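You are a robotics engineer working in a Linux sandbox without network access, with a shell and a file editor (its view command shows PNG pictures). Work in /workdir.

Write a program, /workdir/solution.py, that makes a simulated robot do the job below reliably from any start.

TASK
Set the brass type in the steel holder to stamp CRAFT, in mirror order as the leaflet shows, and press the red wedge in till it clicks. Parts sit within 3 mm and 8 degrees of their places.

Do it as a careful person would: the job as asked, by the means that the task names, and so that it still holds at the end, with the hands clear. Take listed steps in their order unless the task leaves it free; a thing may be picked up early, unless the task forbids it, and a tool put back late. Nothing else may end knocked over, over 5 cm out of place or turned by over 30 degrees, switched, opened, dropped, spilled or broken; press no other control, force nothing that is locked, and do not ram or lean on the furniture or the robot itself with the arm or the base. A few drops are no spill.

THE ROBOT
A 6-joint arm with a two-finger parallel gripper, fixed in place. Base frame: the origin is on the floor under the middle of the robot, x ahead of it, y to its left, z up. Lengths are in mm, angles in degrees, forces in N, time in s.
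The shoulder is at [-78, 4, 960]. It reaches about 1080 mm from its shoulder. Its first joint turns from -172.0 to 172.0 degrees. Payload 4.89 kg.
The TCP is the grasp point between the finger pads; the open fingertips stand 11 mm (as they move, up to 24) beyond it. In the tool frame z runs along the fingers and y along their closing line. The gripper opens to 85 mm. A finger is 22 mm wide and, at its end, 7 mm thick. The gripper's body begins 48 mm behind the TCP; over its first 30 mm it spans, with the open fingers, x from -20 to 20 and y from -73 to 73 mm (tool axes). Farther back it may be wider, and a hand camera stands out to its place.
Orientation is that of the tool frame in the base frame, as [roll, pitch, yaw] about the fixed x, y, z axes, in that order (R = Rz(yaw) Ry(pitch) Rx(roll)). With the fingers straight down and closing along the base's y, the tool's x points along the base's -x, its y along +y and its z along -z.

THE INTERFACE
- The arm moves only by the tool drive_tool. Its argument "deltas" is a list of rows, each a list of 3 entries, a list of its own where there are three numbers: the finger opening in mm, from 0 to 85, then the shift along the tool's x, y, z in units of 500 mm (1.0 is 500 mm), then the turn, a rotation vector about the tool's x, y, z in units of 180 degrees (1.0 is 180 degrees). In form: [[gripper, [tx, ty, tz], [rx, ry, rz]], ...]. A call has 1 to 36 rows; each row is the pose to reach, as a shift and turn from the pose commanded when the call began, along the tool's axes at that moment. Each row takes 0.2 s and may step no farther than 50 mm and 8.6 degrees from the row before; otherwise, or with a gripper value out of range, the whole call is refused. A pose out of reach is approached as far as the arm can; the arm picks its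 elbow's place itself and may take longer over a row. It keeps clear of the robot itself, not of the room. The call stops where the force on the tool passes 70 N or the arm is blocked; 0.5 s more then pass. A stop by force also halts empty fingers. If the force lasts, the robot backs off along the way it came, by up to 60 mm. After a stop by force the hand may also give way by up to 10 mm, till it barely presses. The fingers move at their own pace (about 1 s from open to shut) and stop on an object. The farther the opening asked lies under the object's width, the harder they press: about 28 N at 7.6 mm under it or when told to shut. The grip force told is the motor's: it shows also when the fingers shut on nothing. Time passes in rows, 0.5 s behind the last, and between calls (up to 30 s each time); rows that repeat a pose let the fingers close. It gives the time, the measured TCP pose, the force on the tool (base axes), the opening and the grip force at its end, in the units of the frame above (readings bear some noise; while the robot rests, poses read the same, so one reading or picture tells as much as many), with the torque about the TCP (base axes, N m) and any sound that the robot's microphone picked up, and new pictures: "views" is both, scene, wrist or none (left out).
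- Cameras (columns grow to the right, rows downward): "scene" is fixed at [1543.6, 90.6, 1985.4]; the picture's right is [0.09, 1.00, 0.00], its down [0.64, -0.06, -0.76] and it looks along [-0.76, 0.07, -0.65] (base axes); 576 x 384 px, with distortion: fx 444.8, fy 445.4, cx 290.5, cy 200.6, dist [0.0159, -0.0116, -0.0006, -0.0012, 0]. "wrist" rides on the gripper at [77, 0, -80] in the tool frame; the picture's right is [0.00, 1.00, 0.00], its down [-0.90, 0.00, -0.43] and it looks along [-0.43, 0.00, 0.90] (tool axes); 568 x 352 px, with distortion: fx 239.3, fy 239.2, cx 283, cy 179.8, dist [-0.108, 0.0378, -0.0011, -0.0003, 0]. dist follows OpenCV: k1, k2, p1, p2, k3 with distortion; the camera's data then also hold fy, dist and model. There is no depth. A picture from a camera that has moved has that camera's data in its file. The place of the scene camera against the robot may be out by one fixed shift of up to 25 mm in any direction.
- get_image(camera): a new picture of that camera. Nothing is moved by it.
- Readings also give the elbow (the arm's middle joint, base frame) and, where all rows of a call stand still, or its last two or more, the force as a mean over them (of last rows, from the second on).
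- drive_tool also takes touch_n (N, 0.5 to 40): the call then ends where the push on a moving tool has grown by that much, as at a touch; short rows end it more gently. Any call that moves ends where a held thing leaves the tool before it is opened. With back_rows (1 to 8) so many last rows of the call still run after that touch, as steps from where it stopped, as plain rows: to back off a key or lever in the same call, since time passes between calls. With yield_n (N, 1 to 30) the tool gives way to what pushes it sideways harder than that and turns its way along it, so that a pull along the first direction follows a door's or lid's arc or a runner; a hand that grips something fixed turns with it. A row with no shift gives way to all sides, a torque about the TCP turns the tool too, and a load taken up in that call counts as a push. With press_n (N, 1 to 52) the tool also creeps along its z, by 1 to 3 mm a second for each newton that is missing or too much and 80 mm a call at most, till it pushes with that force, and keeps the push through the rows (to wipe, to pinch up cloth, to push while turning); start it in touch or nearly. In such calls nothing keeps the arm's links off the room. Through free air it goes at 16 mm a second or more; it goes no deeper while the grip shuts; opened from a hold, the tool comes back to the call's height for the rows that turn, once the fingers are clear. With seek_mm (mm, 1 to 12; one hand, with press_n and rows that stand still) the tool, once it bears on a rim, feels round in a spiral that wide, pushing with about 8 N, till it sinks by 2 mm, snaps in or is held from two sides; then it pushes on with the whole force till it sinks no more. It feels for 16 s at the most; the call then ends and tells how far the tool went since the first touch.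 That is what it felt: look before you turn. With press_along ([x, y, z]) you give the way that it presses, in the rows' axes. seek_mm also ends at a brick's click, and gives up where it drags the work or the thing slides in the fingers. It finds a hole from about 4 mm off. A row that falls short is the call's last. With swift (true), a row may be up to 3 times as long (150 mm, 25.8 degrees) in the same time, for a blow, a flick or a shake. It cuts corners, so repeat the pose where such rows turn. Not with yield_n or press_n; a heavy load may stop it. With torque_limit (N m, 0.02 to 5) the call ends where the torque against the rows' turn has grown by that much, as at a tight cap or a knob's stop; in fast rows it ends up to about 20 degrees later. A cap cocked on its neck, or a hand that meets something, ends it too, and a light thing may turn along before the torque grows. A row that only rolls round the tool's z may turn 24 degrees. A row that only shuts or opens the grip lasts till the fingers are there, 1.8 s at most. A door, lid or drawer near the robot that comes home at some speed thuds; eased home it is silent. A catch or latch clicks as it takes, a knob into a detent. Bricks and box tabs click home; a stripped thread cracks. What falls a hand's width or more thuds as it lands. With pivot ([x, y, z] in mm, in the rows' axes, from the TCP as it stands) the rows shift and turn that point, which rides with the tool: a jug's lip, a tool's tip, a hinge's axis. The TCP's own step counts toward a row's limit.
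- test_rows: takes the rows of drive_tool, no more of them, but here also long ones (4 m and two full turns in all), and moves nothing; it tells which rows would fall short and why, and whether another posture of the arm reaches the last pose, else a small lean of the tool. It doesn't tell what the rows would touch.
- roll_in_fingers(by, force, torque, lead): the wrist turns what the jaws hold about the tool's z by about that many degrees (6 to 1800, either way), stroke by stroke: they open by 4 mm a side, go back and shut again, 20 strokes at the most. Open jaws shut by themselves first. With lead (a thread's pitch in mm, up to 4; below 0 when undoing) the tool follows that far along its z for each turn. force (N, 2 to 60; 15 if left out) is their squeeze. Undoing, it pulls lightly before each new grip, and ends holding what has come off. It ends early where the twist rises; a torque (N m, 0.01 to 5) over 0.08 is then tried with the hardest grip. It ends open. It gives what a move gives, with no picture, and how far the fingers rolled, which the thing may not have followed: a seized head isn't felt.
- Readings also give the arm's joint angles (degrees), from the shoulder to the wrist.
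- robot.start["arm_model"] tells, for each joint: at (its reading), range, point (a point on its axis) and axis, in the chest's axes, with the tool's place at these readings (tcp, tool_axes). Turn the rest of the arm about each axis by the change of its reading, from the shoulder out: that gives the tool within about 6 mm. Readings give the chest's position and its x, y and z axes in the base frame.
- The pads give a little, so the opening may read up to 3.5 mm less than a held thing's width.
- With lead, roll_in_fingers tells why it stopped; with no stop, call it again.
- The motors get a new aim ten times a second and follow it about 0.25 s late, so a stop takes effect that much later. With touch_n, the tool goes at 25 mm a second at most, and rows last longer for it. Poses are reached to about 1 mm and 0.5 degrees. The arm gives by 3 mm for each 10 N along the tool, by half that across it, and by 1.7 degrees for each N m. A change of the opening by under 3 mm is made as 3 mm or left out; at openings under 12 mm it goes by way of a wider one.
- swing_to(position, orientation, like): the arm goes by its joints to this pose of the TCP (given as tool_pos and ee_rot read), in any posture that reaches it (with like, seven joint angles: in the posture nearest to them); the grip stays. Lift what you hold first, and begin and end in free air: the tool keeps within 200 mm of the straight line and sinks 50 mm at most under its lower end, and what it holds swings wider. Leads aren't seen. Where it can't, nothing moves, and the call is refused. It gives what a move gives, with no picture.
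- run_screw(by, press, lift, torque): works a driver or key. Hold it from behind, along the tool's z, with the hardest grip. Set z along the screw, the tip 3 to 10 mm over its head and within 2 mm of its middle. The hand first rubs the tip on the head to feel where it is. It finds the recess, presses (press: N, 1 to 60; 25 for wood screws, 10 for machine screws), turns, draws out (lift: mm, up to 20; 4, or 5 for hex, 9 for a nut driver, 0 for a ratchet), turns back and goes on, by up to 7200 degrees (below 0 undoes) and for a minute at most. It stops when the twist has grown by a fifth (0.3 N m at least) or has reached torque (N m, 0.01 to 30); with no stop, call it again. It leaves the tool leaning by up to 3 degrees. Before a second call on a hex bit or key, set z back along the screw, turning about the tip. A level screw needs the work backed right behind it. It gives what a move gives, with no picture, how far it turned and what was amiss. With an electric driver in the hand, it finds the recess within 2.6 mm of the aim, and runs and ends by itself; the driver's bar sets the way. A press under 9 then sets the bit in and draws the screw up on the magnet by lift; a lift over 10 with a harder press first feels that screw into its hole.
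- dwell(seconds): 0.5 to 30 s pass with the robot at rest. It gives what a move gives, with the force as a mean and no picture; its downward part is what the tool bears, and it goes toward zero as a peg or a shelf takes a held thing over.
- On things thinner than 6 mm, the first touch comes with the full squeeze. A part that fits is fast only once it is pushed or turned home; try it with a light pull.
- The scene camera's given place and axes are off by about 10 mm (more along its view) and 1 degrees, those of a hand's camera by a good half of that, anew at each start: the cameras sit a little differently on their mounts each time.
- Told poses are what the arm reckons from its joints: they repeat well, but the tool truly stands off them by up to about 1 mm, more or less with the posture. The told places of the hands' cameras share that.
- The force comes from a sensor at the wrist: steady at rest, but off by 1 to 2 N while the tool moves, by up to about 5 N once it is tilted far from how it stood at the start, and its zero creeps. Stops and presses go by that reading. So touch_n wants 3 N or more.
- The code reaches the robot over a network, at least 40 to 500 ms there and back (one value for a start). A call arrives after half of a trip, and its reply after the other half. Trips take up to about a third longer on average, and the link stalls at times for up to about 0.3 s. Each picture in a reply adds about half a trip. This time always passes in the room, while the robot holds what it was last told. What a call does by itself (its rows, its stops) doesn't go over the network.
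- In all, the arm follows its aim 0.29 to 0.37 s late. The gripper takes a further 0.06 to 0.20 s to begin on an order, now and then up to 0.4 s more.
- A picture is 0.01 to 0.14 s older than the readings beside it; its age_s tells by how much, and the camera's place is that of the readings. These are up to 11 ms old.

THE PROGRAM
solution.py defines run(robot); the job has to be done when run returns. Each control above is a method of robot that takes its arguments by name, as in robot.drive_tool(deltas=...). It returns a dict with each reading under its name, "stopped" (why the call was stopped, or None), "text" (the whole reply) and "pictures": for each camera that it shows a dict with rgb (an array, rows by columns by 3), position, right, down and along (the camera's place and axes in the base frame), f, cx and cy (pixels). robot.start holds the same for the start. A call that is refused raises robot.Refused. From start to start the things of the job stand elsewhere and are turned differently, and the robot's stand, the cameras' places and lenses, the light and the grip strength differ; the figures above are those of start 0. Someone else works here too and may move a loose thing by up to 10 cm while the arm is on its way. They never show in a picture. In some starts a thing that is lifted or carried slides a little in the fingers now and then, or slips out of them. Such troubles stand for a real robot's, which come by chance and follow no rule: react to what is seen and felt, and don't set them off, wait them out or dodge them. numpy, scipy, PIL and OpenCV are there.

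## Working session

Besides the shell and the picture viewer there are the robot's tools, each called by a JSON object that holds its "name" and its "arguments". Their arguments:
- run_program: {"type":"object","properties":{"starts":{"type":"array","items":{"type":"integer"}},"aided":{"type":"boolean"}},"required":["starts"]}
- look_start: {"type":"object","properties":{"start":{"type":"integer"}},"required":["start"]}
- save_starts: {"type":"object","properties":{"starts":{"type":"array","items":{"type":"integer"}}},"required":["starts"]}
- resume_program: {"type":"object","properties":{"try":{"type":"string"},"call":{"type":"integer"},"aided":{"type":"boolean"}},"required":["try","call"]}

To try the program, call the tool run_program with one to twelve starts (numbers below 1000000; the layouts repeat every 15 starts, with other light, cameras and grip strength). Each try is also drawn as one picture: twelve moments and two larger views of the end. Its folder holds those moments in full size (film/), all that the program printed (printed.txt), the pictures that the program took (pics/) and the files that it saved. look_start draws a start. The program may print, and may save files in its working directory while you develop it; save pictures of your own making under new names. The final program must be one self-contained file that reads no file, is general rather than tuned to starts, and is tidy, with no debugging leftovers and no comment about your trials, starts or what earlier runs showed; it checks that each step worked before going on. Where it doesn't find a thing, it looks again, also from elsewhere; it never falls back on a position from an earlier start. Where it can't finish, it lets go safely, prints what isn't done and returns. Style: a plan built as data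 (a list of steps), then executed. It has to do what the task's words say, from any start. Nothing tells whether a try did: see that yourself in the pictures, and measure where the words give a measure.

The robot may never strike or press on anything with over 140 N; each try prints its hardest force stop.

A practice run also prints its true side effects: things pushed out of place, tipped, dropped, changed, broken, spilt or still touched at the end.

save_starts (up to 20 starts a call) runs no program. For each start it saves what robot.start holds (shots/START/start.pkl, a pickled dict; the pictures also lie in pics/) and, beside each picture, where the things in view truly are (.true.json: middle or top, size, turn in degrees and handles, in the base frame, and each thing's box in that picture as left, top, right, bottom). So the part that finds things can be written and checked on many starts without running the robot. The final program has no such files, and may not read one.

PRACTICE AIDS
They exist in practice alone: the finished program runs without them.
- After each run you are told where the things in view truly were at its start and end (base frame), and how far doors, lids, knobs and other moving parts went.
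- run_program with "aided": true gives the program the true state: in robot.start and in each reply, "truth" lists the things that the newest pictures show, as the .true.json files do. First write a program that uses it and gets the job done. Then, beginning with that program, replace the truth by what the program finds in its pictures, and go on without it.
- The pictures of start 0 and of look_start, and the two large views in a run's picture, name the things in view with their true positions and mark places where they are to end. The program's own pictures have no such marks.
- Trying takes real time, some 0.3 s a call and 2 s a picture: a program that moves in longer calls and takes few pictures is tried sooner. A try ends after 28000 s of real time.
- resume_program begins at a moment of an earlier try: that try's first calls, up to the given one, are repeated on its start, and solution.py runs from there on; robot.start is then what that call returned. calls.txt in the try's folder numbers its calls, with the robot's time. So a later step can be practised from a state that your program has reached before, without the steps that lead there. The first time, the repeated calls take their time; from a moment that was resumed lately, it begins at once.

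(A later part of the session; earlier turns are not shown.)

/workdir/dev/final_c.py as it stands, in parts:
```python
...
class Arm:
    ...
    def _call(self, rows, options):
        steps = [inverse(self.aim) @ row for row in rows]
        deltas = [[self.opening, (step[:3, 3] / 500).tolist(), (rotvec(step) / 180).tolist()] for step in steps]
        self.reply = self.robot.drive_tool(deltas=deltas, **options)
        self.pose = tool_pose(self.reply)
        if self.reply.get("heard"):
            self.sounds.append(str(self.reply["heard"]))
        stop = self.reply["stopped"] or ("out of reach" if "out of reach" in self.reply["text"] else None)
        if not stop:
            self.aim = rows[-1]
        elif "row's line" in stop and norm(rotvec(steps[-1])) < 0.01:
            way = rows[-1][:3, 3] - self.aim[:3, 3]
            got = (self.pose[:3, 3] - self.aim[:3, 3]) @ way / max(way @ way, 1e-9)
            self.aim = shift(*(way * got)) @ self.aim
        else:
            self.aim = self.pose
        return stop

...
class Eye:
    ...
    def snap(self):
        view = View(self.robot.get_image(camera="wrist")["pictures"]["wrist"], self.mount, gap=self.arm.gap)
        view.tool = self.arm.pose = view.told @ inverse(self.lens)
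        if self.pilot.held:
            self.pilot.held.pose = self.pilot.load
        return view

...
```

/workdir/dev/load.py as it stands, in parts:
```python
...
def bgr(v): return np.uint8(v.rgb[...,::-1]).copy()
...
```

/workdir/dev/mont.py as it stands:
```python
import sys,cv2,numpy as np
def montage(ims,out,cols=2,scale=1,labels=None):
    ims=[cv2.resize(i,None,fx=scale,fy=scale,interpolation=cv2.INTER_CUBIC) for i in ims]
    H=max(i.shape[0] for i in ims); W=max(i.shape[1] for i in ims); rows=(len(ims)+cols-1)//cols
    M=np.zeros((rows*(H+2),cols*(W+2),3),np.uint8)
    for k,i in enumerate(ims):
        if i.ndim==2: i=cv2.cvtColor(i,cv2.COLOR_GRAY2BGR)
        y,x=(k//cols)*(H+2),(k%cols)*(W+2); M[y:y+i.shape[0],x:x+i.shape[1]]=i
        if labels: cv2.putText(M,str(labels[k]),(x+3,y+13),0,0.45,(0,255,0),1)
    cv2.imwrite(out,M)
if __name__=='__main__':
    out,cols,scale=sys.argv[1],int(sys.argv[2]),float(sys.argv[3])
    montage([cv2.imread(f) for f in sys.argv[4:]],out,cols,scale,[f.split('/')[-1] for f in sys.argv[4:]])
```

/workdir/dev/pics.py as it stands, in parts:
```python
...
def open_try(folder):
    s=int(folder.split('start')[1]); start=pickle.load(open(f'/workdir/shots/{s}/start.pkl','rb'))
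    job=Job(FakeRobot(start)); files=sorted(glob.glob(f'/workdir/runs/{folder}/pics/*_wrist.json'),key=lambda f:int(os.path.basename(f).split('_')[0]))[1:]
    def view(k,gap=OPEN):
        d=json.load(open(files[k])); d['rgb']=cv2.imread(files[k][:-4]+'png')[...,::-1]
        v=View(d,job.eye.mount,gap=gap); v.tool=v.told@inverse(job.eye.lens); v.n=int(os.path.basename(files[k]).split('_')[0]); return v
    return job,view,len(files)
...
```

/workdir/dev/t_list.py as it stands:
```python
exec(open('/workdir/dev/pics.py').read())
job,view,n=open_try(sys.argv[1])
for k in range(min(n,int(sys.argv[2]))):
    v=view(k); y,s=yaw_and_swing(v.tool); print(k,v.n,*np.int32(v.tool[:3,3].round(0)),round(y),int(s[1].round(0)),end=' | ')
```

View /workdir/m.png

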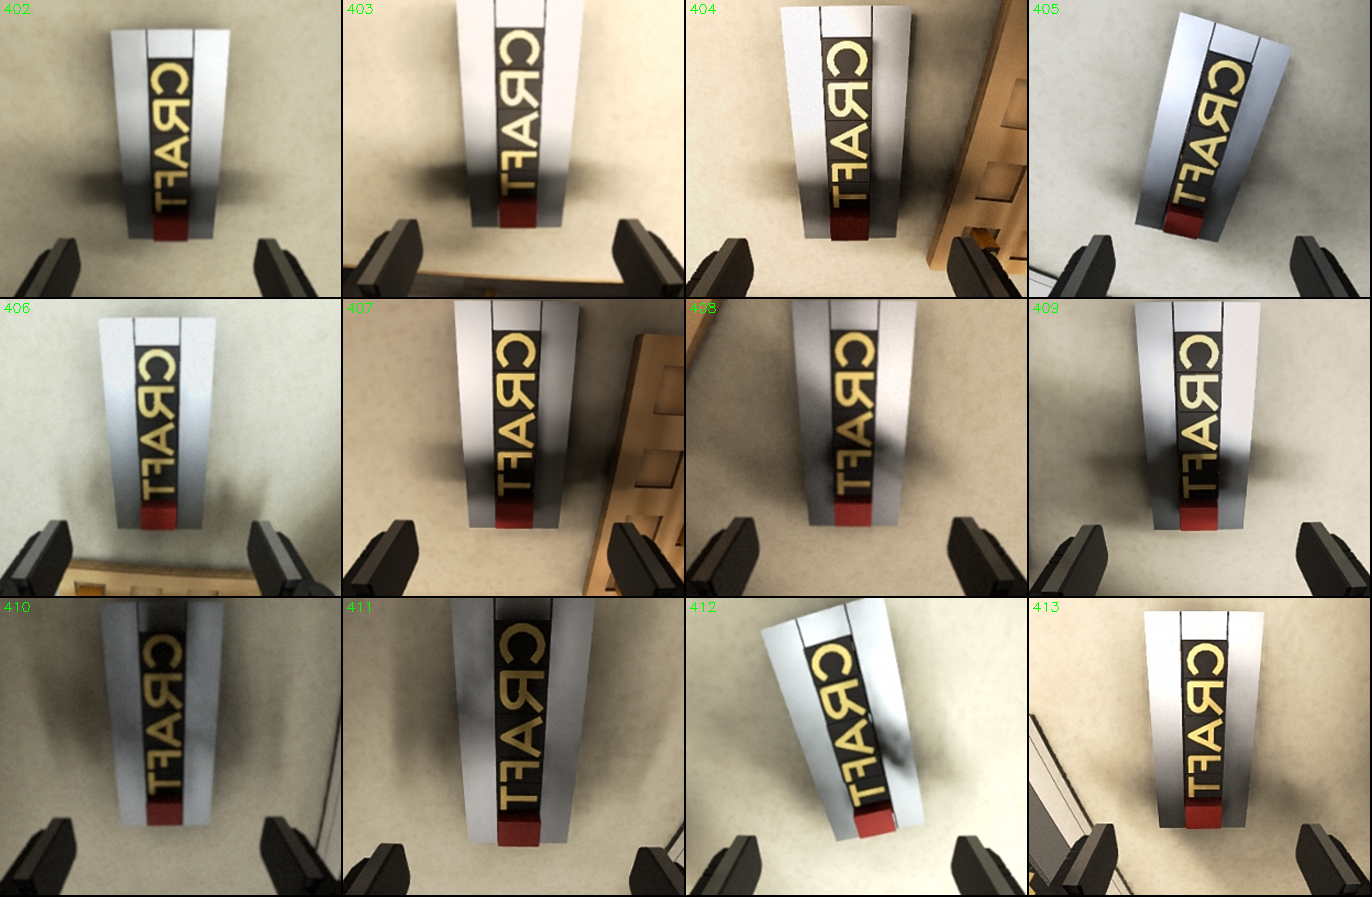

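{"name": "run_program", "arguments": {"starts": [414,415,416,429,430,431,437,438,441,442,443,446]}}

```text
start 414: the program ran to its end; ended at 835 s after 386 calls; force stops 0; side effects: none; picture: runs/048_start414/film.png
truly, at the start (base frame, mm): type holder middle [875.0, -337.0, 752.0], turned -91.0 degrees; letter c type middle [851.0, -233.0, 752.0], turned -92.0 degrees; letter r type middle [703.0, -81.0, 752.0], turned -72.0 degrees; letter a type middle [791.0, -411.0, 752.0], turned -177.0 degrees; letter f type middle [684.0, -269.0, 752.0], turned 28.0 degrees; letter t type middle [787.0, -272.0, 752.0], turned 39.0 degrees; locking wedge middle [703.0, -187.0, 748.0], turned -2.0 degrees; letter e type middle [815.0, -72.0, 762.0], turned -90.0 degrees; type board middle [840.0, -95.0, 747.0], turned -90.0 degrees; letter g type middle [865.0, -72.0, 762.0], turned 90.0 degrees
truly, at the end (base frame, mm): type holder middle [875.0, -338.0, 752.0], turned -91.0 degrees; letter c type middle [875.0, -381.0, 766.0], turned -91.0 degrees; letter r type middle [875.0, -363.0, 766.0], turned -91.0 degrees; letter a type middle [875.0, -343.0, 766.0], turned -91.0 degrees; letter f type middle [876.0, -326.0, 766.0], turned -91.0 degrees; letter t type middle [876.0, -312.0, 766.0], turned -91.0 degrees; locking wedge middle [876.0, -294.0, 769.0], turned 89.0 degrees; letter j type middle [915.0, -118.0, 762.0], turned -90.0 degrees; leaflet middle [1103.0, -247.0, 873.0], turned -92.0 degrees; type board middle [840.0, -95.0, 747.0], turned -90.0 degrees; letter g type middle [865.0, -72.0, 762.0], turned 90.0 degrees; letter e type middle [815.0, -72.0, 762.0], turned -90.0 degrees; cracked strap middle [1064.0,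 -594.0, 746.0], turned -82.0 degrees; scrap tray middle [1060.0, -700.0, 752.0], turned -90.0 degrees
CRAFT is set and the wedge has clicked.

start 415: the program ran to its end; ended at 2028 s after 860 calls; force stops 0; side effects: none; picture: runs/048_start415/film.png
truly, at the start (base frame, mm): type holder middle [410.0, 785.0, 752.0], turned -89.0 degrees; letter c type middle [213.0, 587.0, 752.0], turned 75.0 degrees; letter r type middle [524.0, 655.0, 752.0], turned 29.0 degrees; letter a type middle [383.0, 616.0, 752.0], turned -56.0 degrees; letter f type middle [229.0, 904.0, 752.0], turned 81.0 degrees; letter t type middle [331.0, 772.0, 752.0], turned 21.0 degrees; locking wedge middle [306.0, 574.0, 748.0], turned 32.0 degrees
truly, at the end (base frame, mm): type holder middle [410.0, 784.0, 752.0], turned -89.0 degrees; letter c type middle [410.0, 741.0, 766.0], turned -89.0 degrees; letter r type middle [410.0, 759.0, 766.0], turned -89.0 degrees; letter a type middle [410.0, 779.0, 766.0], turned -89.0 degrees; letter f type middle [409.0, 795.0, 766.0], turned -89.0 degrees; letter t type middle [409.0, 810.0, 766.0], turned -89.0 degrees; locking wedge middle [409.0, 827.0, 769.0], turned 91.0 degrees; letter j type middle [268.0, 815.0, 762.0], turned 0.0 degrees; type board middle [245.0, 740.0, 747.0], turned 0.0 degrees; letter g type middle [222.0, 765.0, 762.0], turned 180.0 degrees; letter e type middle [222.0, 715.0, 762.0], turned 0.0 degrees; leaflet middle [416.0, 1047.0, 873.0], turned -4.0 degrees; cracked strap middle [744.0, 964.0, 746.0], turned 8.0 degrees
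Could not feel which end of the slot takes the wedge: wedge slipped out of the fingers.
Could not feel which end of the slot takes the wedge: wedge does not go into the slot.
Could not feel which end of the slot takes the wedge: wedge does not go into the slot.
Could not set C: C slipped out of the fingers.
Could not set C: C slipped out of the fingers.
Could not set C: C slipped out of the fingers.
Could not set C: C slipped out of the fingers.
CRAFT is set and the wedge has clicked.

start 416: the program ran to its end; ended at 784 s after 423 calls; force stops 0; side effects: none; picture: runs/048_start416/film.png
truly, at the start (base frame, mm): type holder middle [419.0, 825.0, 752.0], turned -11.0 degrees; letter c type middle [432.0, 897.0, 752.0], turned 120.0 degrees; letter r type middle [422.0, 635.0, 752.0], turned -176.0 degrees; letter a type middle [218.0, 912.0, 752.0], turned 71.0 degrees; letter f type middle [367.0, 737.0, 752.0], turned -129.0 degrees; letter t type middle [355.0, 667.0, 752.0], turned -93.0 degrees; locking wedge middle [460.0, 715.0, 748.0], turned -139.0 degrees
truly, at the end (base frame, mm): type holder middle [419.0, 825.0, 752.0], turned -11.0 degrees; letter c type middle [461.0, 818.0, 766.0], turned -11.0 degrees; letter r type middle [443.0, 821.0, 766.0], turned -11.0 degrees; letter a type middle [424.0, 824.0, 766.0], turned -11.0 degrees; letter f type middle [408.0, 828.0, 766.0], turned -11.0 degrees; letter t type middle [393.0, 830.0, 766.0], turned -10.0 degrees; locking wedge middle [376.0, 833.0, 769.0], turned -10.0 degrees; letter j type middle [257.0, 867.0, 762.0], turned -4.0 degrees; type board middle [230.0, 793.0, 747.0], turned -4.0 degrees; letter g type middle [208.0, 820.0, 762.0], turned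 176.0 degrees; letter e type middle [205.0, 770.0, 762.0], turned -4.0 degrees; leaflet middle [444.0, 1066.0, 873.0], turned -5.0 degrees
CRAFT is set and the wedge has clicked.

start 429: the program ran to its end; ended at 706 s after 312 calls; force stops 0; side effects: none; picture: runs/048_start429/film.png
truly, at the start (base frame, mm): type holder middle [875.0, -337.0, 752.0], turned -91.0 degrees; letter c type middle [851.0, -233.0, 752.0], turned -92.0 degrees; letter r type middle [703.0, -81.0, 752.0], turned -72.0 degrees; letter a type middle [791.0, -411.0, 752.0], turned -177.0 degrees; letter f type middle [684.0, -269.0, 752.0], turned 28.0 degrees; letter t type middle [787.0, -272.0, 752.0], turned 39.0 degrees; locking wedge middle [703.0, -187.0, 748.0], turned -2.0 degrees; letter e type middle [815.0, -72.0, 762.0], turned -90.0 degrees; type board middle [840.0, -95.0, 747.0], turned -90.0 degrees; letter g type middle [865.0, -72.0, 762.0], turned 90.0 degrees
truly, at the end (base frame, mm): type holder middle [875.0, -338.0, 752.0], turned -91.0 degrees; letter c type middle [874.0, -381.0, 766.0], turned -91.0 degrees; letter r type middle [874.0, -363.0, 766.0], turned -91.0 degrees; letter a type middle [875.0, -343.0, 766.0], turned -91.0 degrees; letter f type middle [875.0, -326.0, 766.0], turned -91.0 degrees; letter t type middle [875.0, -311.0, 766.0], turned -91.0 degrees; locking wedge middle [876.0, -294.0, 769.0], turned -91.0 degrees; letter j type middle [915.0, -118.0, 762.0], turned -90.0 degrees; leaflet middle [1103.0, -247.0, 873.0], turned -92.0 degrees; type board middle [840.0, -95.0, 747.0], turned -90.0 degrees; letter g type middle [865.0, -72.0, 762.0], turned 90.0 degrees; letter e type middle [815.0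, -72.0, 762.0], turned -90.0 degrees; cracked strap middle [1064.0, -594.0, 746.0], turned -82.0 degrees; scrap tray middle [1060.0, -700.0, 752.0], turned -90.0 degrees
CRAFT is set and the wedge has clicked.

start 430: the program ran to its end; ended at 1296 s after 626 calls; force stops 0; side effects: none; picture: runs/048_start430/film.png
truly, at the start (base frame, mm): type holder middle [410.0, 785.0, 752.0], turned -89.0 degrees; letter c type middle [213.0, 587.0, 752.0], turned 75.0 degrees; letter r type middle [524.0, 655.0, 752.0], turned 29.0 degrees; letter a type middle [383.0, 616.0, 752.0], turned -56.0 degrees; letter f type middle [229.0, 904.0, 752.0], turned 81.0 degrees; letter t type middle [331.0, 772.0, 752.0], turned 21.0 degrees; locking wedge middle [306.0, 574.0, 748.0], turned 32.0 degrees; letter e type middle [222.0, 715.0, 762.0], turned 0.0 degrees; letter g type middle [222.0, 765.0, 762.0], turned -180.0 degrees; type board middle [245.0, 740.0, 747.0], turned 0.0 degrees; letter j type middle [268.0, 815.0, 762.0], turned 0.0 degrees
truly, at the end (base frame, mm): type holder middle [411.0, 784.0, 752.0], turned -90.0 degrees; letter c type middle [412.0, 741.0, 766.0], turned -90.0 degrees; letter r type middle [412.0, 759.0, 766.0], turned -90.0 degrees; letter a type middle [412.0, 779.0, 766.0], turned -90.0 degrees; letter f type middle [411.0, 796.0, 766.0], turned -90.0 degrees; letter t type middle [411.0, 810.0, 766.0], turned -90.0 degrees; locking wedge middle [411.0, 827.0, 769.0], turned -90.0 degrees; letter j type middle [268.0, 815.0, 762.0], turned 0.0 degrees; type board middle [245.0, 740.0, 747.0], turned 0.0 degrees; letter g type middle [222.0, 765.0, 762.0], turned -180.0 degrees; leaflet middle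 [416.0, 1047.0, 873.0], turned -4.0 degrees; letter e type middle [222.0, 715.0, 762.0], turned 0.0 degrees; cracked strap middle [744.0, 964.0, 746.0], turned 8.0 degrees
Could not feel which end of the slot takes the wedge: wedge slipped out of the fingers.
Could not feel which end of the slot takes the wedge: wedge slipped out of the fingers.
Could not feel which end of the slot takes the wedge: wedge has shifted in the fingers.
CRAFT is set and the wedge has clicked.

start 431: the program ran to its end; ended at 1017 s after 451 calls; force stops 0; side effects: none; picture: runs/048_start431/film.png
truly, at the start (base frame, mm): type holder middle [419.0, 825.0, 752.0], turned -11.0 degrees; letter c type middle [432.0, 897.0, 752.0], turned 120.0 degrees; letter r type middle [422.0, 635.0, 752.0], turned -176.0 degrees; letter a type middle [218.0, 912.0, 752.0], turned 71.0 degrees; letter f type middle [367.0, 737.0, 752.0], turned -129.0 degrees; letter t type middle [355.0, 667.0, 752.0], turned -93.0 degrees; locking wedge middle [460.0, 715.0, 748.0], turned -139.0 degrees; letter e type middle [205.0, 770.0, 762.0], turned -4.0 degrees; type board middle [230.0, 793.0, 747.0], turned -4.0 degrees; letter g type middle [208.0, 820.0, 762.0], turned 176.0 degrees
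truly, at the end (base frame, mm): type holder middle [419.0, 825.0, 752.0], turned -10.0 degrees; letter c type middle [461.0, 817.0, 766.0], turned -10.0 degrees; letter r type middle [443.0, 821.0, 766.0], turned -10.0 degrees; letter a type middle [424.0, 824.0, 766.0], turned -10.0 degrees; letter f type middle [408.0, 827.0, 766.0], turned -11.0 degrees; letter t type middle [393.0, 830.0, 766.0], turned -11.0 degrees; locking wedge middle [376.0, 833.0, 769.0], turned 169.0 degrees; letter j type middle [257.0, 867.0, 762.0], turned -4.0 degrees; type board middle [230.0, 793.0, 747.0], turned -4.0 degrees; letter g type middle [208.0, 820.0, 762.0], turned 176.0 degrees; letter e type middle [205.0, 770.0, 762.0], turned -4.0 degrees; leaflet middle [444.0, 1066.0, 873.0], turned -5.0 degrees; cracked strap middle [744.0, 1014.0, 746.0], turned 8.0 degrees
Could not set R: R slipped out of the fingers.
Could not set T: T slipped out of the fingers.
CRAFT is set and the wedge has clicked.

start 437: the program ran to its end; ended at 1018 s after 432 calls; force stops 0; side effects: none; picture: runs/048_start437/film.png
truly, at the start (base frame, mm): type holder middle [792.0, -264.0, 752.0], turned -178.0 degrees; letter c type middle [832.0, -66.0, 752.0], turned 157.0 degrees; letter r type middle [909.0, -259.0, 752.0], turned 72.0 degrees; letter a type middle [905.0, -392.0, 752.0], turned -123.0 degrees; letter f type middle [977.0, -85.0, 752.0], turned 14.0 degrees; letter t type middle [666.0, -236.0, 752.0], turned 142.0 degrees; locking wedge middle [875.0, -341.0, 748.0], turned 11.0 degrees
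truly, at the end (base frame, mm): type holder middle [792.0, -264.0, 752.0], turned -178.0 degrees; letter c type middle [749.0, -265.0, 766.0], turned -178.0 degrees; letter r type middle [767.0, -265.0, 766.0], turned -178.0 degrees; letter a type middle [787.0, -264.0, 766.0], turned -178.0 degrees; letter f type middle [804.0, -263.0, 766.0], turned -178.0 degrees; letter t type middle [818.0, -263.0, 766.0], turned -178.0 degrees; locking wedge middle [835.0, -263.0, 769.0], turned 2.0 degrees; type board middle [840.0, -145.0, 747.0], turned -90.0 degrees; letter e type middle [815.0, -122.0, 762.0], turned -90.0 degrees; letter g type middle [865.0, -122.0, 762.0], turned 90.0 degrees; leaflet middle [1070.0, -327.0, 873.0], turned -90.0 degrees
CRAFT is set and the wedge has clicked.

start 438: the program ran to its end; ended at 716 s after 367 calls; force stops 0; side effects: none; picture: runs/048_start438/film.png
truly, at the start (base frame, mm): type holder middle [348.0, 737.0, 752.0], turned 128.0 degrees; letter c type middle [186.0, 566.0, 752.0], turned -47.0 degrees; letter r type middle [233.0, 597.0, 752.0], turned 7.0 degrees; letter a type middle [482.0, 758.0, 752.0], turned 64.0 degrees; letter f type middle [414.0, 609.0, 752.0], turned 60.0 degrees; letter t type middle [499.0, 673.0, 752.0], turned 131.0 degrees; locking wedge middle [312.0, 610.0, 748.0], turned 54.0 degrees
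truly, at the end (base frame, mm): type holder middle [348.0, 737.0, 752.0], turned 128.0 degrees; letter c type middle [321.0, 771.0, 766.0], turned 128.0 degrees; letter r type middle [332.0, 757.0, 766.0], turned 128.0 degrees; letter a type middle [344.0, 741.0, 766.0], turned 128.0 degrees; letter f type middle [355.0, 728.0, 766.0], turned 128.0 degrees; letter t type middle [364.0, 717.0, 766.0], turned 128.0 degrees; locking wedge middle [374.0, 703.0, 769.0], turned -53.0 degrees; type board middle [195.0, 740.0, 747.0], turned 0.0 degrees; letter j type middle [218.0, 815.0, 762.0], turned 0.0 degrees; letter e type middle [172.0, 715.0, 762.0], turned 0.0 degrees; letter g type middle [172.0, 765.0, 762.0], turned -180.0 degrees; leaflet middle [401.0, 980.0, 873.0], turned -1.0 degrees
Could not set F: F slipped out of the fingers.
CRAFT is set and the wedge has clicked.

start 441: the program ran to its end; ended at 815 s after 393 calls; force stops 0; side effects: none; picture: runs/048_start441/film.png
truly, at the start (base frame, mm): type holder middle [385.0, 774.0, 752.0], turned -169.0 degrees; letter c type middle [269.0, 710.0, 752.0], turned -73.0 degrees; letter r type middle [357.0, 666.0, 752.0], turned -132.0 degrees; letter a type middle [139.0, 868.0, 752.0], turned -10.0 degrees; letter f type middle [405.0, 691.0, 752.0], turned 94.0 degrees; letter t type middle [304.0, 615.0, 752.0], turned -165.0 degrees; locking wedge middle [541.0, 694.0, 748.0], turned 63.0 degrees
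truly, at the end (base frame, mm): type holder middle [384.0, 773.0, 752.0], turned -169.0 degrees; letter c type middle [342.0, 766.0, 766.0], turned -169.0 degrees; letter r type middle [360.0, 769.0, 766.0], turned -169.0 degrees; letter a type middle [379.0, 772.0, 766.0], turned -169.0 degrees; letter f type middle [396.0, 775.0, 766.0], turned -169.0 degrees; letter t type middle [410.0, 778.0, 766.0], turned -170.0 degrees; locking wedge middle [427.0, 782.0, 769.0], turned -170.0 degrees; letter j type middle [218.0, 815.0, 762.0], turned 0.0 degrees; leaflet middle [385.0, 1003.0, 873.0], turned -5.0 degrees; type board middle [195.0, 740.0, 747.0], turned 0.0 degrees; letter g type middle [172.0, 765.0, 762.0], turned -180.0 degrees; letter e type middle [172.0, 715.0, 762.0], turned 0.0 degrees; cracked strap middle [694.0, 964.0, 746.0], turned 8.0 degrees; scrap tray middle [800.0, 960.0, 752.0], turned 0.0 degrees
Could not set R: R slipped out of the fingers.
CRAFT is set and the wedge has clicked.

start 442: the program ran to its end; ended at 818 s after 365 calls; force stops 0; side effects: none; picture: runs/048_start442/film.png
truly, at the start (base frame, mm): type holder middle [896.0, -369.0, 752.0], turned 66.0 degrees; letter c type middle [709.0, -250.0, 752.0], turned -143.0 degrees; letter r type middle [818.0, -15.0, 752.0], turned -151.0 degrees; letter a type middle [964.0, -122.0, 752.0], turned 102.0 degrees; letter f type middle [714.0, -202.0, 752.0], turned 154.0 degrees; letter t type middle [879.0, -204.0, 752.0], turned 166.0 degrees; locking wedge middle [817.0, -193.0, 748.0], turned -8.0 degrees; letter e type middle [815.0, -72.0, 762.0], turned -90.0 degrees; type board middle [840.0, -95.0, 747.0], turned -90.0 degrees
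truly, at the end (base frame, mm): type holder middle [895.0, -368.0, 752.0], turned 66.0 degrees; letter c type middle [913.0, -329.0, 766.0], turned 66.0 degrees; letter r type middle [905.0, -346.0, 766.0], turned 66.0 degrees; letter a type middle [897.0, -364.0, 766.0], turned 66.0 degrees; letter f type middle [890.0, -379.0, 766.0], turned 66.0 degrees; letter t type middle [885.0, -392.0, 766.0], turned 66.0 degrees; locking wedge middle [878.0, -408.0, 769.0], turned -114.0 degrees; cracked strap middle [1064.0, -594.0, 746.0], turned -82.0 degrees; leaflet middle [1144.0, -275.0, 873.0], turned -87.0 degrees; letter j type middle [915.0, -118.0, 762.0], turned -90.0 degrees; type board middle [840.0, -95.0, 747.0], turned -90.0 degrees; letter g type middle [865.0, -72.0, 762.0], turned 90.0 degrees; letter e type middle [815.0, -72.0, 762.0], turned -90.0 degrees; scrap tray middle [1060.0, -700.0, 752.0], turned -90.0 degrees
CRAFT is set and the wedge has clicked.

start 443: the program ran to its end; ended at 859 s after 387 calls; force stops 0; side effects: none; picture: runs/048_start443/film.png
truly, at the start (base frame, mm): type holder middle [876.0, -365.0, 752.0], turned -121.0 degrees; letter c type middle [918.0, -244.0, 752.0], turned -34.0 degrees; letter r type middle [673.0, -84.0, 752.0], turned 92.0 degrees; letter a type middle [692.0, -142.0, 752.0], turned -93.0 degrees; letter f type middle [777.0, -333.0, 752.0], turned -74.0 degrees; letter t type middle [667.0, -265.0, 752.0], turned -117.0 degrees; locking wedge middle [834.0, -235.0, 748.0], turned -63.0 degrees
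truly, at the end (base frame, mm): type holder middle [876.0, -366.0, 752.0], turned -121.0 degrees; letter c type middle [853.0, -402.0, 766.0], turned -121.0 degrees; letter r type middle [863.0, -387.0, 766.0], turned -121.0 degrees; letter a type middle [873.0, -370.0, 766.0], turned -121.0 degrees; letter f type middle [882.0, -355.0, 766.0], turned -121.0 degrees; letter t type middle [889.0, -343.0, 766.0], turned -120.0 degrees; locking wedge middle [898.0, -328.0, 769.0], turned 59.0 degrees; leaflet middle [1117.0, -257.0, 873.0], turned -105.0 degrees; letter j type middle [915.0, -118.0, 762.0], turned -90.0 degrees; type board middle [840.0, -95.0, 747.0], turned -90.0 degrees; letter g type middle [865.0, -72.0, 762.0], turned 90.0 degrees; letter e type middle [815.0, -72.0, 762.0], turned -90.0 degrees; cracked strap middle [1064.0, -594.0, 746.0], turned -82.0 degrees; scrap tray middle [1060.0, -700.0, 752.0], turned -90.0 degrees
Could not feel which end of the slot takes the wedge: wedge slipped out of the fingers.
CRAFT is set and the wedge has clicked.

start 446: the program ran to its end; ended at 784 s after 409 calls; force stops 0; side effects: none; picture: runs/048_start446/film.png
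truly, at the start (base frame, mm): type holder middle [419.0, 825.0, 752.0], turned -11.0 degrees; letter c type middle [432.0, 897.0, 752.0], turned 120.0 degrees; letter r type middle [422.0, 635.0, 752.0], turned -176.0 degrees; letter a type middle [218.0, 912.0, 752.0], turned 71.0 degrees; letter f type middle [367.0, 737.0, 752.0], turned -129.0 degrees; letter t type middle [355.0, 667.0, 752.0], turned -93.0 degrees; locking wedge middle [460.0, 715.0, 748.0], turned -139.0 degrees
truly, at the end (base frame, mm): type holder middle [419.0, 825.0, 752.0], turned -11.0 degrees; letter c type middle [461.0, 817.0, 766.0], turned -11.0 degrees; letter r type middle [443.0, 820.0, 766.0], turned -10.0 degrees; letter a type middle [424.0, 824.0, 766.0], turned -10.0 degrees; letter f type middle [407.0, 827.0, 766.0], turned -10.0 degrees; letter t type middle [393.0, 830.0, 766.0], turned -10.0 degrees; locking wedge middle [376.0, 833.0, 769.0], turned 170.0 degrees; letter j type middle [257.0, 867.0, 762.0], turned -4.0 degrees; type board middle [230.0, 793.0, 747.0], turned -4.0 degrees; letter g type middle [208.0, 820.0, 762.0], turned 176.0 degrees; letter e type middle [205.0, 770.0, 762.0], turned -4.0 degrees; leaflet middle [444.0, 1066.0, 873.0], turned -5.0 degrees
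Could not set A: stopped in row 2: the force on the tool changed by as much as was asked; the commanded pose now lies on the row's line, as far along as the tool got.
CRAFT is set and the wedge has clicked.
```

```bash
cd /workdir && python3 - <<'EOF'
import glob,os,cv2,sys,json
sys.path.insert(0,'dev')
from mont import montage
ims=[];lab=[]
for d in sorted(glob.glob('runs/048_start*')):
    f=sorted(glob.glob(d+'/pics/*_wrist.png'),key=lambda f:int(os.path.basename(f).split('_')[0]))[-1]
    ims.append(cv2.imread(f)[10:280,150:420]); lab.append(d[-3:])
montage(ims,'m1.png',6,0.85,lab)
EOF
cp -r shots/310 shots/415; python3 dev/t_list.py 048_start415 110 | tr '|' '\n' | sed -n '25,110p' | cut -d' ' -f2,4- | tr '\n' '|'; rm -r shots/415.bak 2>/dev/null
```

```text
24 360 782 817 205 20 |25 327 780 825 -64 0 |26 305 754 817 25 20 |27 309 776 900 -19 -15 |28 344 804 905 251 0 |29 357 761 899 161 -15 |30 413 747 854 92 0 |31 408 819 854 -88 0 |32 304 607 834 -88 0 |33 278 555 834 32 0 |34 334 559 834 152 0 |35 292 566 816 212 -18 |36 313 559 816 -58 -18 |37 320 581 815 32 -18 |38 299 586 816 122 -18 |39 285 593 906 -41 10 |40 335 575 906 179 10 |41 359 619 834 179 0 |42 312 648 834 -61 0 |43 305 597 834 44 0 |44 314 614 816 207 -18 |45 334 605 816 -63 -18 |46 343 626 815 27 -18 |47 322 634 816 117 -18 |48 310 610 821 27 60 |49 310 610 767 27 60 |50 310 610 767 27 60 |51 411 747 854 91 0 |52 409 820 854 -90 0 |53 346 702 839 -90 0 |54 299 621 839 30 0 |55 356 622 839 151 0 |56 312 633 816 199 -18 |57 331 623 815 -71 -18 |58 342 642 815 19 -18 |59 323 653 815 109 -18 |60 316 634 827 199 -30 |61 316 634 772 199 -30 |62 429 658 822 150 60 |63 435 655 842 150 0 |64 407 701 841 270 0 |65 378 655 841 30 0 |66 393 678 823 150 -18 |67 397 657 823 239 -18 |68 420 661 822 -31 -18 |69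 412 684 823 75 -18 |70 410 668 835 -30 0 |71 410 667 780 -31 0 |72 409 817 836 -89 0 |73 409 822 835 -89 0 |74 409 822 836 -90 0 |75 348 684 834 150 0 |76 411 747 854 91 0 |77 408 820 855 -90 0 |78 340 686 1000 161 10 |79 264 712 1000 161 10 |80 188 738 1000 161 10 |81 113 765 1000 161 10 |82 263 712 1000 -19 10 |83 338 686 1000 -19 10 |84 415 659 1000 -19 10 |85 490 633 1000 -19 10 |86 316 695 846 -19 0 |87 358 650 846 101 0 |88 376 702 846 221 0 |89 339 690 823 150 -18 |90 343 669 823 240 -18 |91 365 672 823 -30 -18 |92 356 696 823 75 -18 |93 355 679 834 -30 0 |94 355 679 780 -30 0 |95 409 816 836 -90 0 |96 409 744 836 -89 0 |97 409 743 837 -89 0 |98 411 747 855 91 0 |99 408 821 855 -90 0 |100 408 743 837 -90 0 |101 408 748 837 -90 0 |102 409 749 836 -90 0 |103 409 749 837 -90 0 |104 349 671 835 150 0 |105 411 747 855 91 0 |106 409 820 855 -90 0 |107 346 703 845 -90 0 |108 324 652 845 30 0 |109 381 652 846 150 0 |
```

View /workdir/m1.png

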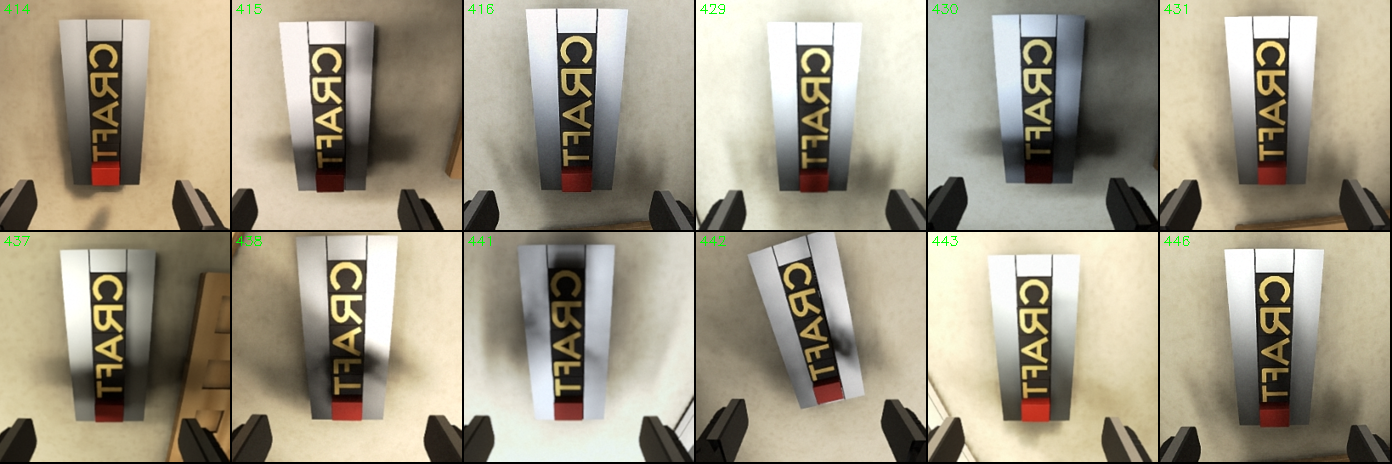

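```bash
cd /workdir && cat > dev/t_m2.py <<'EOF'
exec(open('/workdir/dev/pics.py').read())
job,view,n=open_try(sys.argv[1])
ks=list(map(int,sys.argv[2:]))
montage([bgr(view(k))[60:330,170:400] for k in ks],'/workdir/m.png',5,1.2,ks)
for k in ks: print(k,view(k).n,view(k).tool[:3,3])
EOF
python3 dev/t_m2.py 048_start415 71 72 73 74 95 96 97 100 102 103; rm -r shots/415; awk '$2>430 && $2<520' runs/048_start415/calls.txt | tr '\n' ';' | sed 's/drive_tool/d/g; s/get_image/IMG/g; s/ s / /g'
```

```text
71 214 [410.17 667.06 779.96]
72 218 [408.74 816.67 835.99]
73 230 [409.35 822.4  835.11]
74 240 [409.35 822.37 836.07]
95 307 [408.97 816.1  836.3 ]
96 325 [409.36 743.51 836.22]
97 336 [408.91 743.1  836.61]
100 345 [408.25 743.08 836.79]
102 362 [409.12 748.51 836.41]
103 373 [409.12 748.71 836.61]
151 430.7 d;152 432.3 d;153 437.3 d;154 438.8 d;155 439.2 IMG;156 442.6 d;157 445.4 d;158 447.1 d;159 448.7 d;160 450.6 d;161 452.2 d;162 455.1 d;163 455.5 IMG;164 460.1 d;165 460.5 IMG;166 465.1 d;167 465.5 IMG;168 472.2 d;169 475.9 d;170 476.3 IMG;171 480.2 d;172 480.6 IMG;173 484.6 d;174 485.0 IMG;175 490.5 d;176 494.0 d;177 494.4 IMG;178 502.2 d;179 506.3 d;180 506.7 IMG;181 510.5 d;182 511.0 IMG;183 513.3 d;184 514.9 d;185 517.9 d;186 518.3 IMG;
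```

View /workdir/m.png

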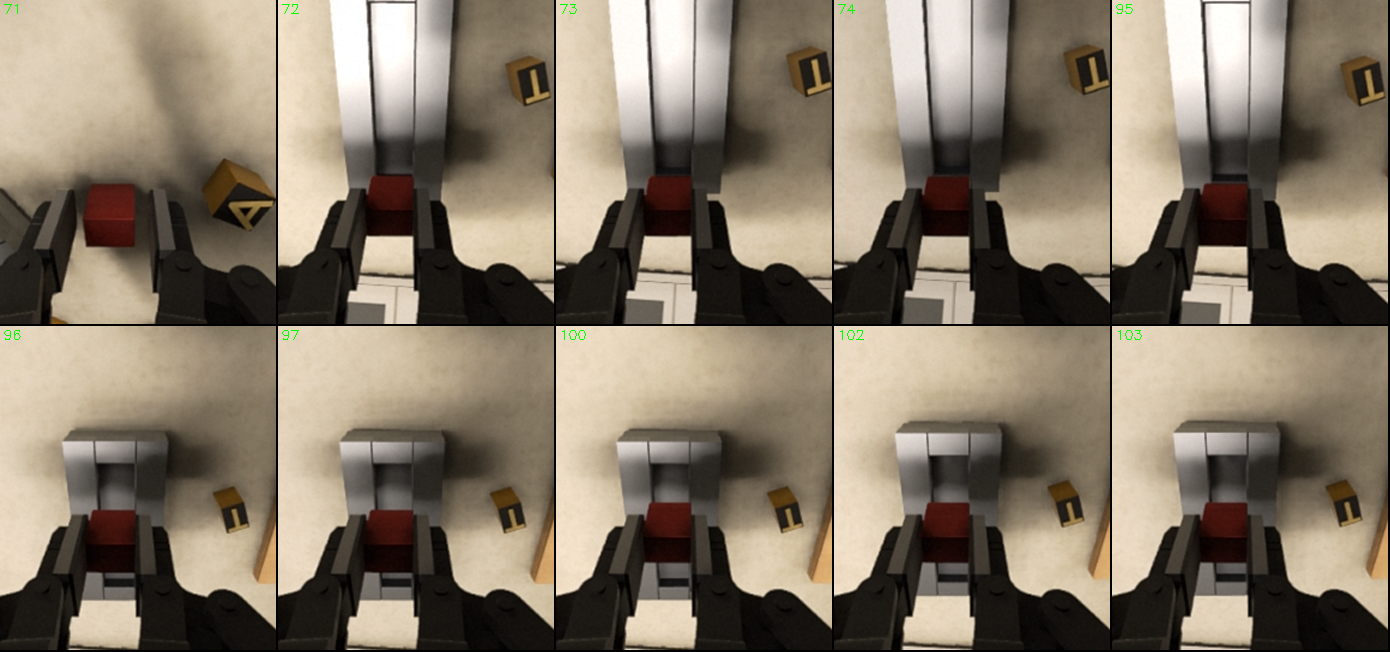

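```bash
cd /workdir && cmp solution.py dev/final_c.py && cmp solution.py runs/048_start446/solution.py && echo same; grep -nE "^import|^from" solution.py | tr '\n' ';'; echo; grep -niE "trial|debug|start [0-9]|earlier run|TODO|open\(|truth" solution.py; grep -n "print(" solution.py; grep -E "#" solution.py | grep -v -- "-----" | sed 's/.*#/#/' | cut -c1-100 | head -40; echo; cat runs/04[78]_*/printed.txt | sed 's/.*: //; s/^[A-Za-z]* slipped/slipped/' | cut -c1-45 | sort | uniq -c; grep -l "slipped" runs/04[78]_*/printed.txt | wc -l
```

```text
same
5:import contextlib;6:import functools;7:import itertools;8:from dataclasses import dataclass, replace;10:import cv2;11:import numpy as np;12:from scipy import ndimage;13:from scipy.optimize import least_squares;14:from scipy.spatial.transform import Rotation;
911:    def is_print(self, point):
1179:                if not bench.is_print(fit[1][:3, 3])]
1209:                             if letter in WORD and not self.bench.is_print(pose[:3, 3])]
1227:                if not bench.is_print(pose[:3, 3]) and self.measure_holder(pose @ turn(z=180 * backwards)):
1270:        points = [(point, weight) for point, weight in points if norm(point - bench.middle) < 500 and not bench.is_print(point)]
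1364:            if moved and part not in (without, self.pilot.held, *bench.seated) and not bench.is_print(pose[:3, 3]):
1912:        print(f"Could not {says}: {trouble}.")
1929:    print("Not done: " + "; ".join(undone) + "." if undone else f"{WORD} is set and the wedge has clicked.")
# half the width of a finger
# The middle lines of the mirrored glyphs. The spare sorts are known too, so as not to be mistaken.
# Its frame lies in the middle of its top, with x along the slot towards the word's first letter.
# A part's frame lies in its middle. Upright, z points up and the part goes into the slot along x.
# where a picture last failed to show it
# a sort's dark face, and glare on its sides, may be in the outline or out of it
# only to aim the first pictures; the bench's own height is measured
# the radius of the wrist's housings
# the hand and its load cross the bench above this height
# a dropped letter may stand on the bench, on the holder or on the row
# The first survey
# The holder
# its long edges alone fit anywhere along its length
# The loose parts
# the fingers cast shade
# how much wider than a part the fingers open
# the cost of setting a part down and taking it anew
# of the tool, in the part's frame
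# of the tool when it sets the part down
# whether the fingers may meet less than its full width
# a closer look has found it here all the same
# how far from the slot's middle the wedge stands at an end
# the middle of the top beyond the slot's end
# a letter goes in this far short of its place and is slid home
# rubbing on the slot's side can pass for the first touch
# from here its taper guides it

     24 CRAFT is set and the wedge has clicked.
     26 slipped out of the fingers.
      1 the force on the tool changed by as much as w
      3 wedge does not go into the slot.
      1 wedge has shifted in the fingers.
12
```

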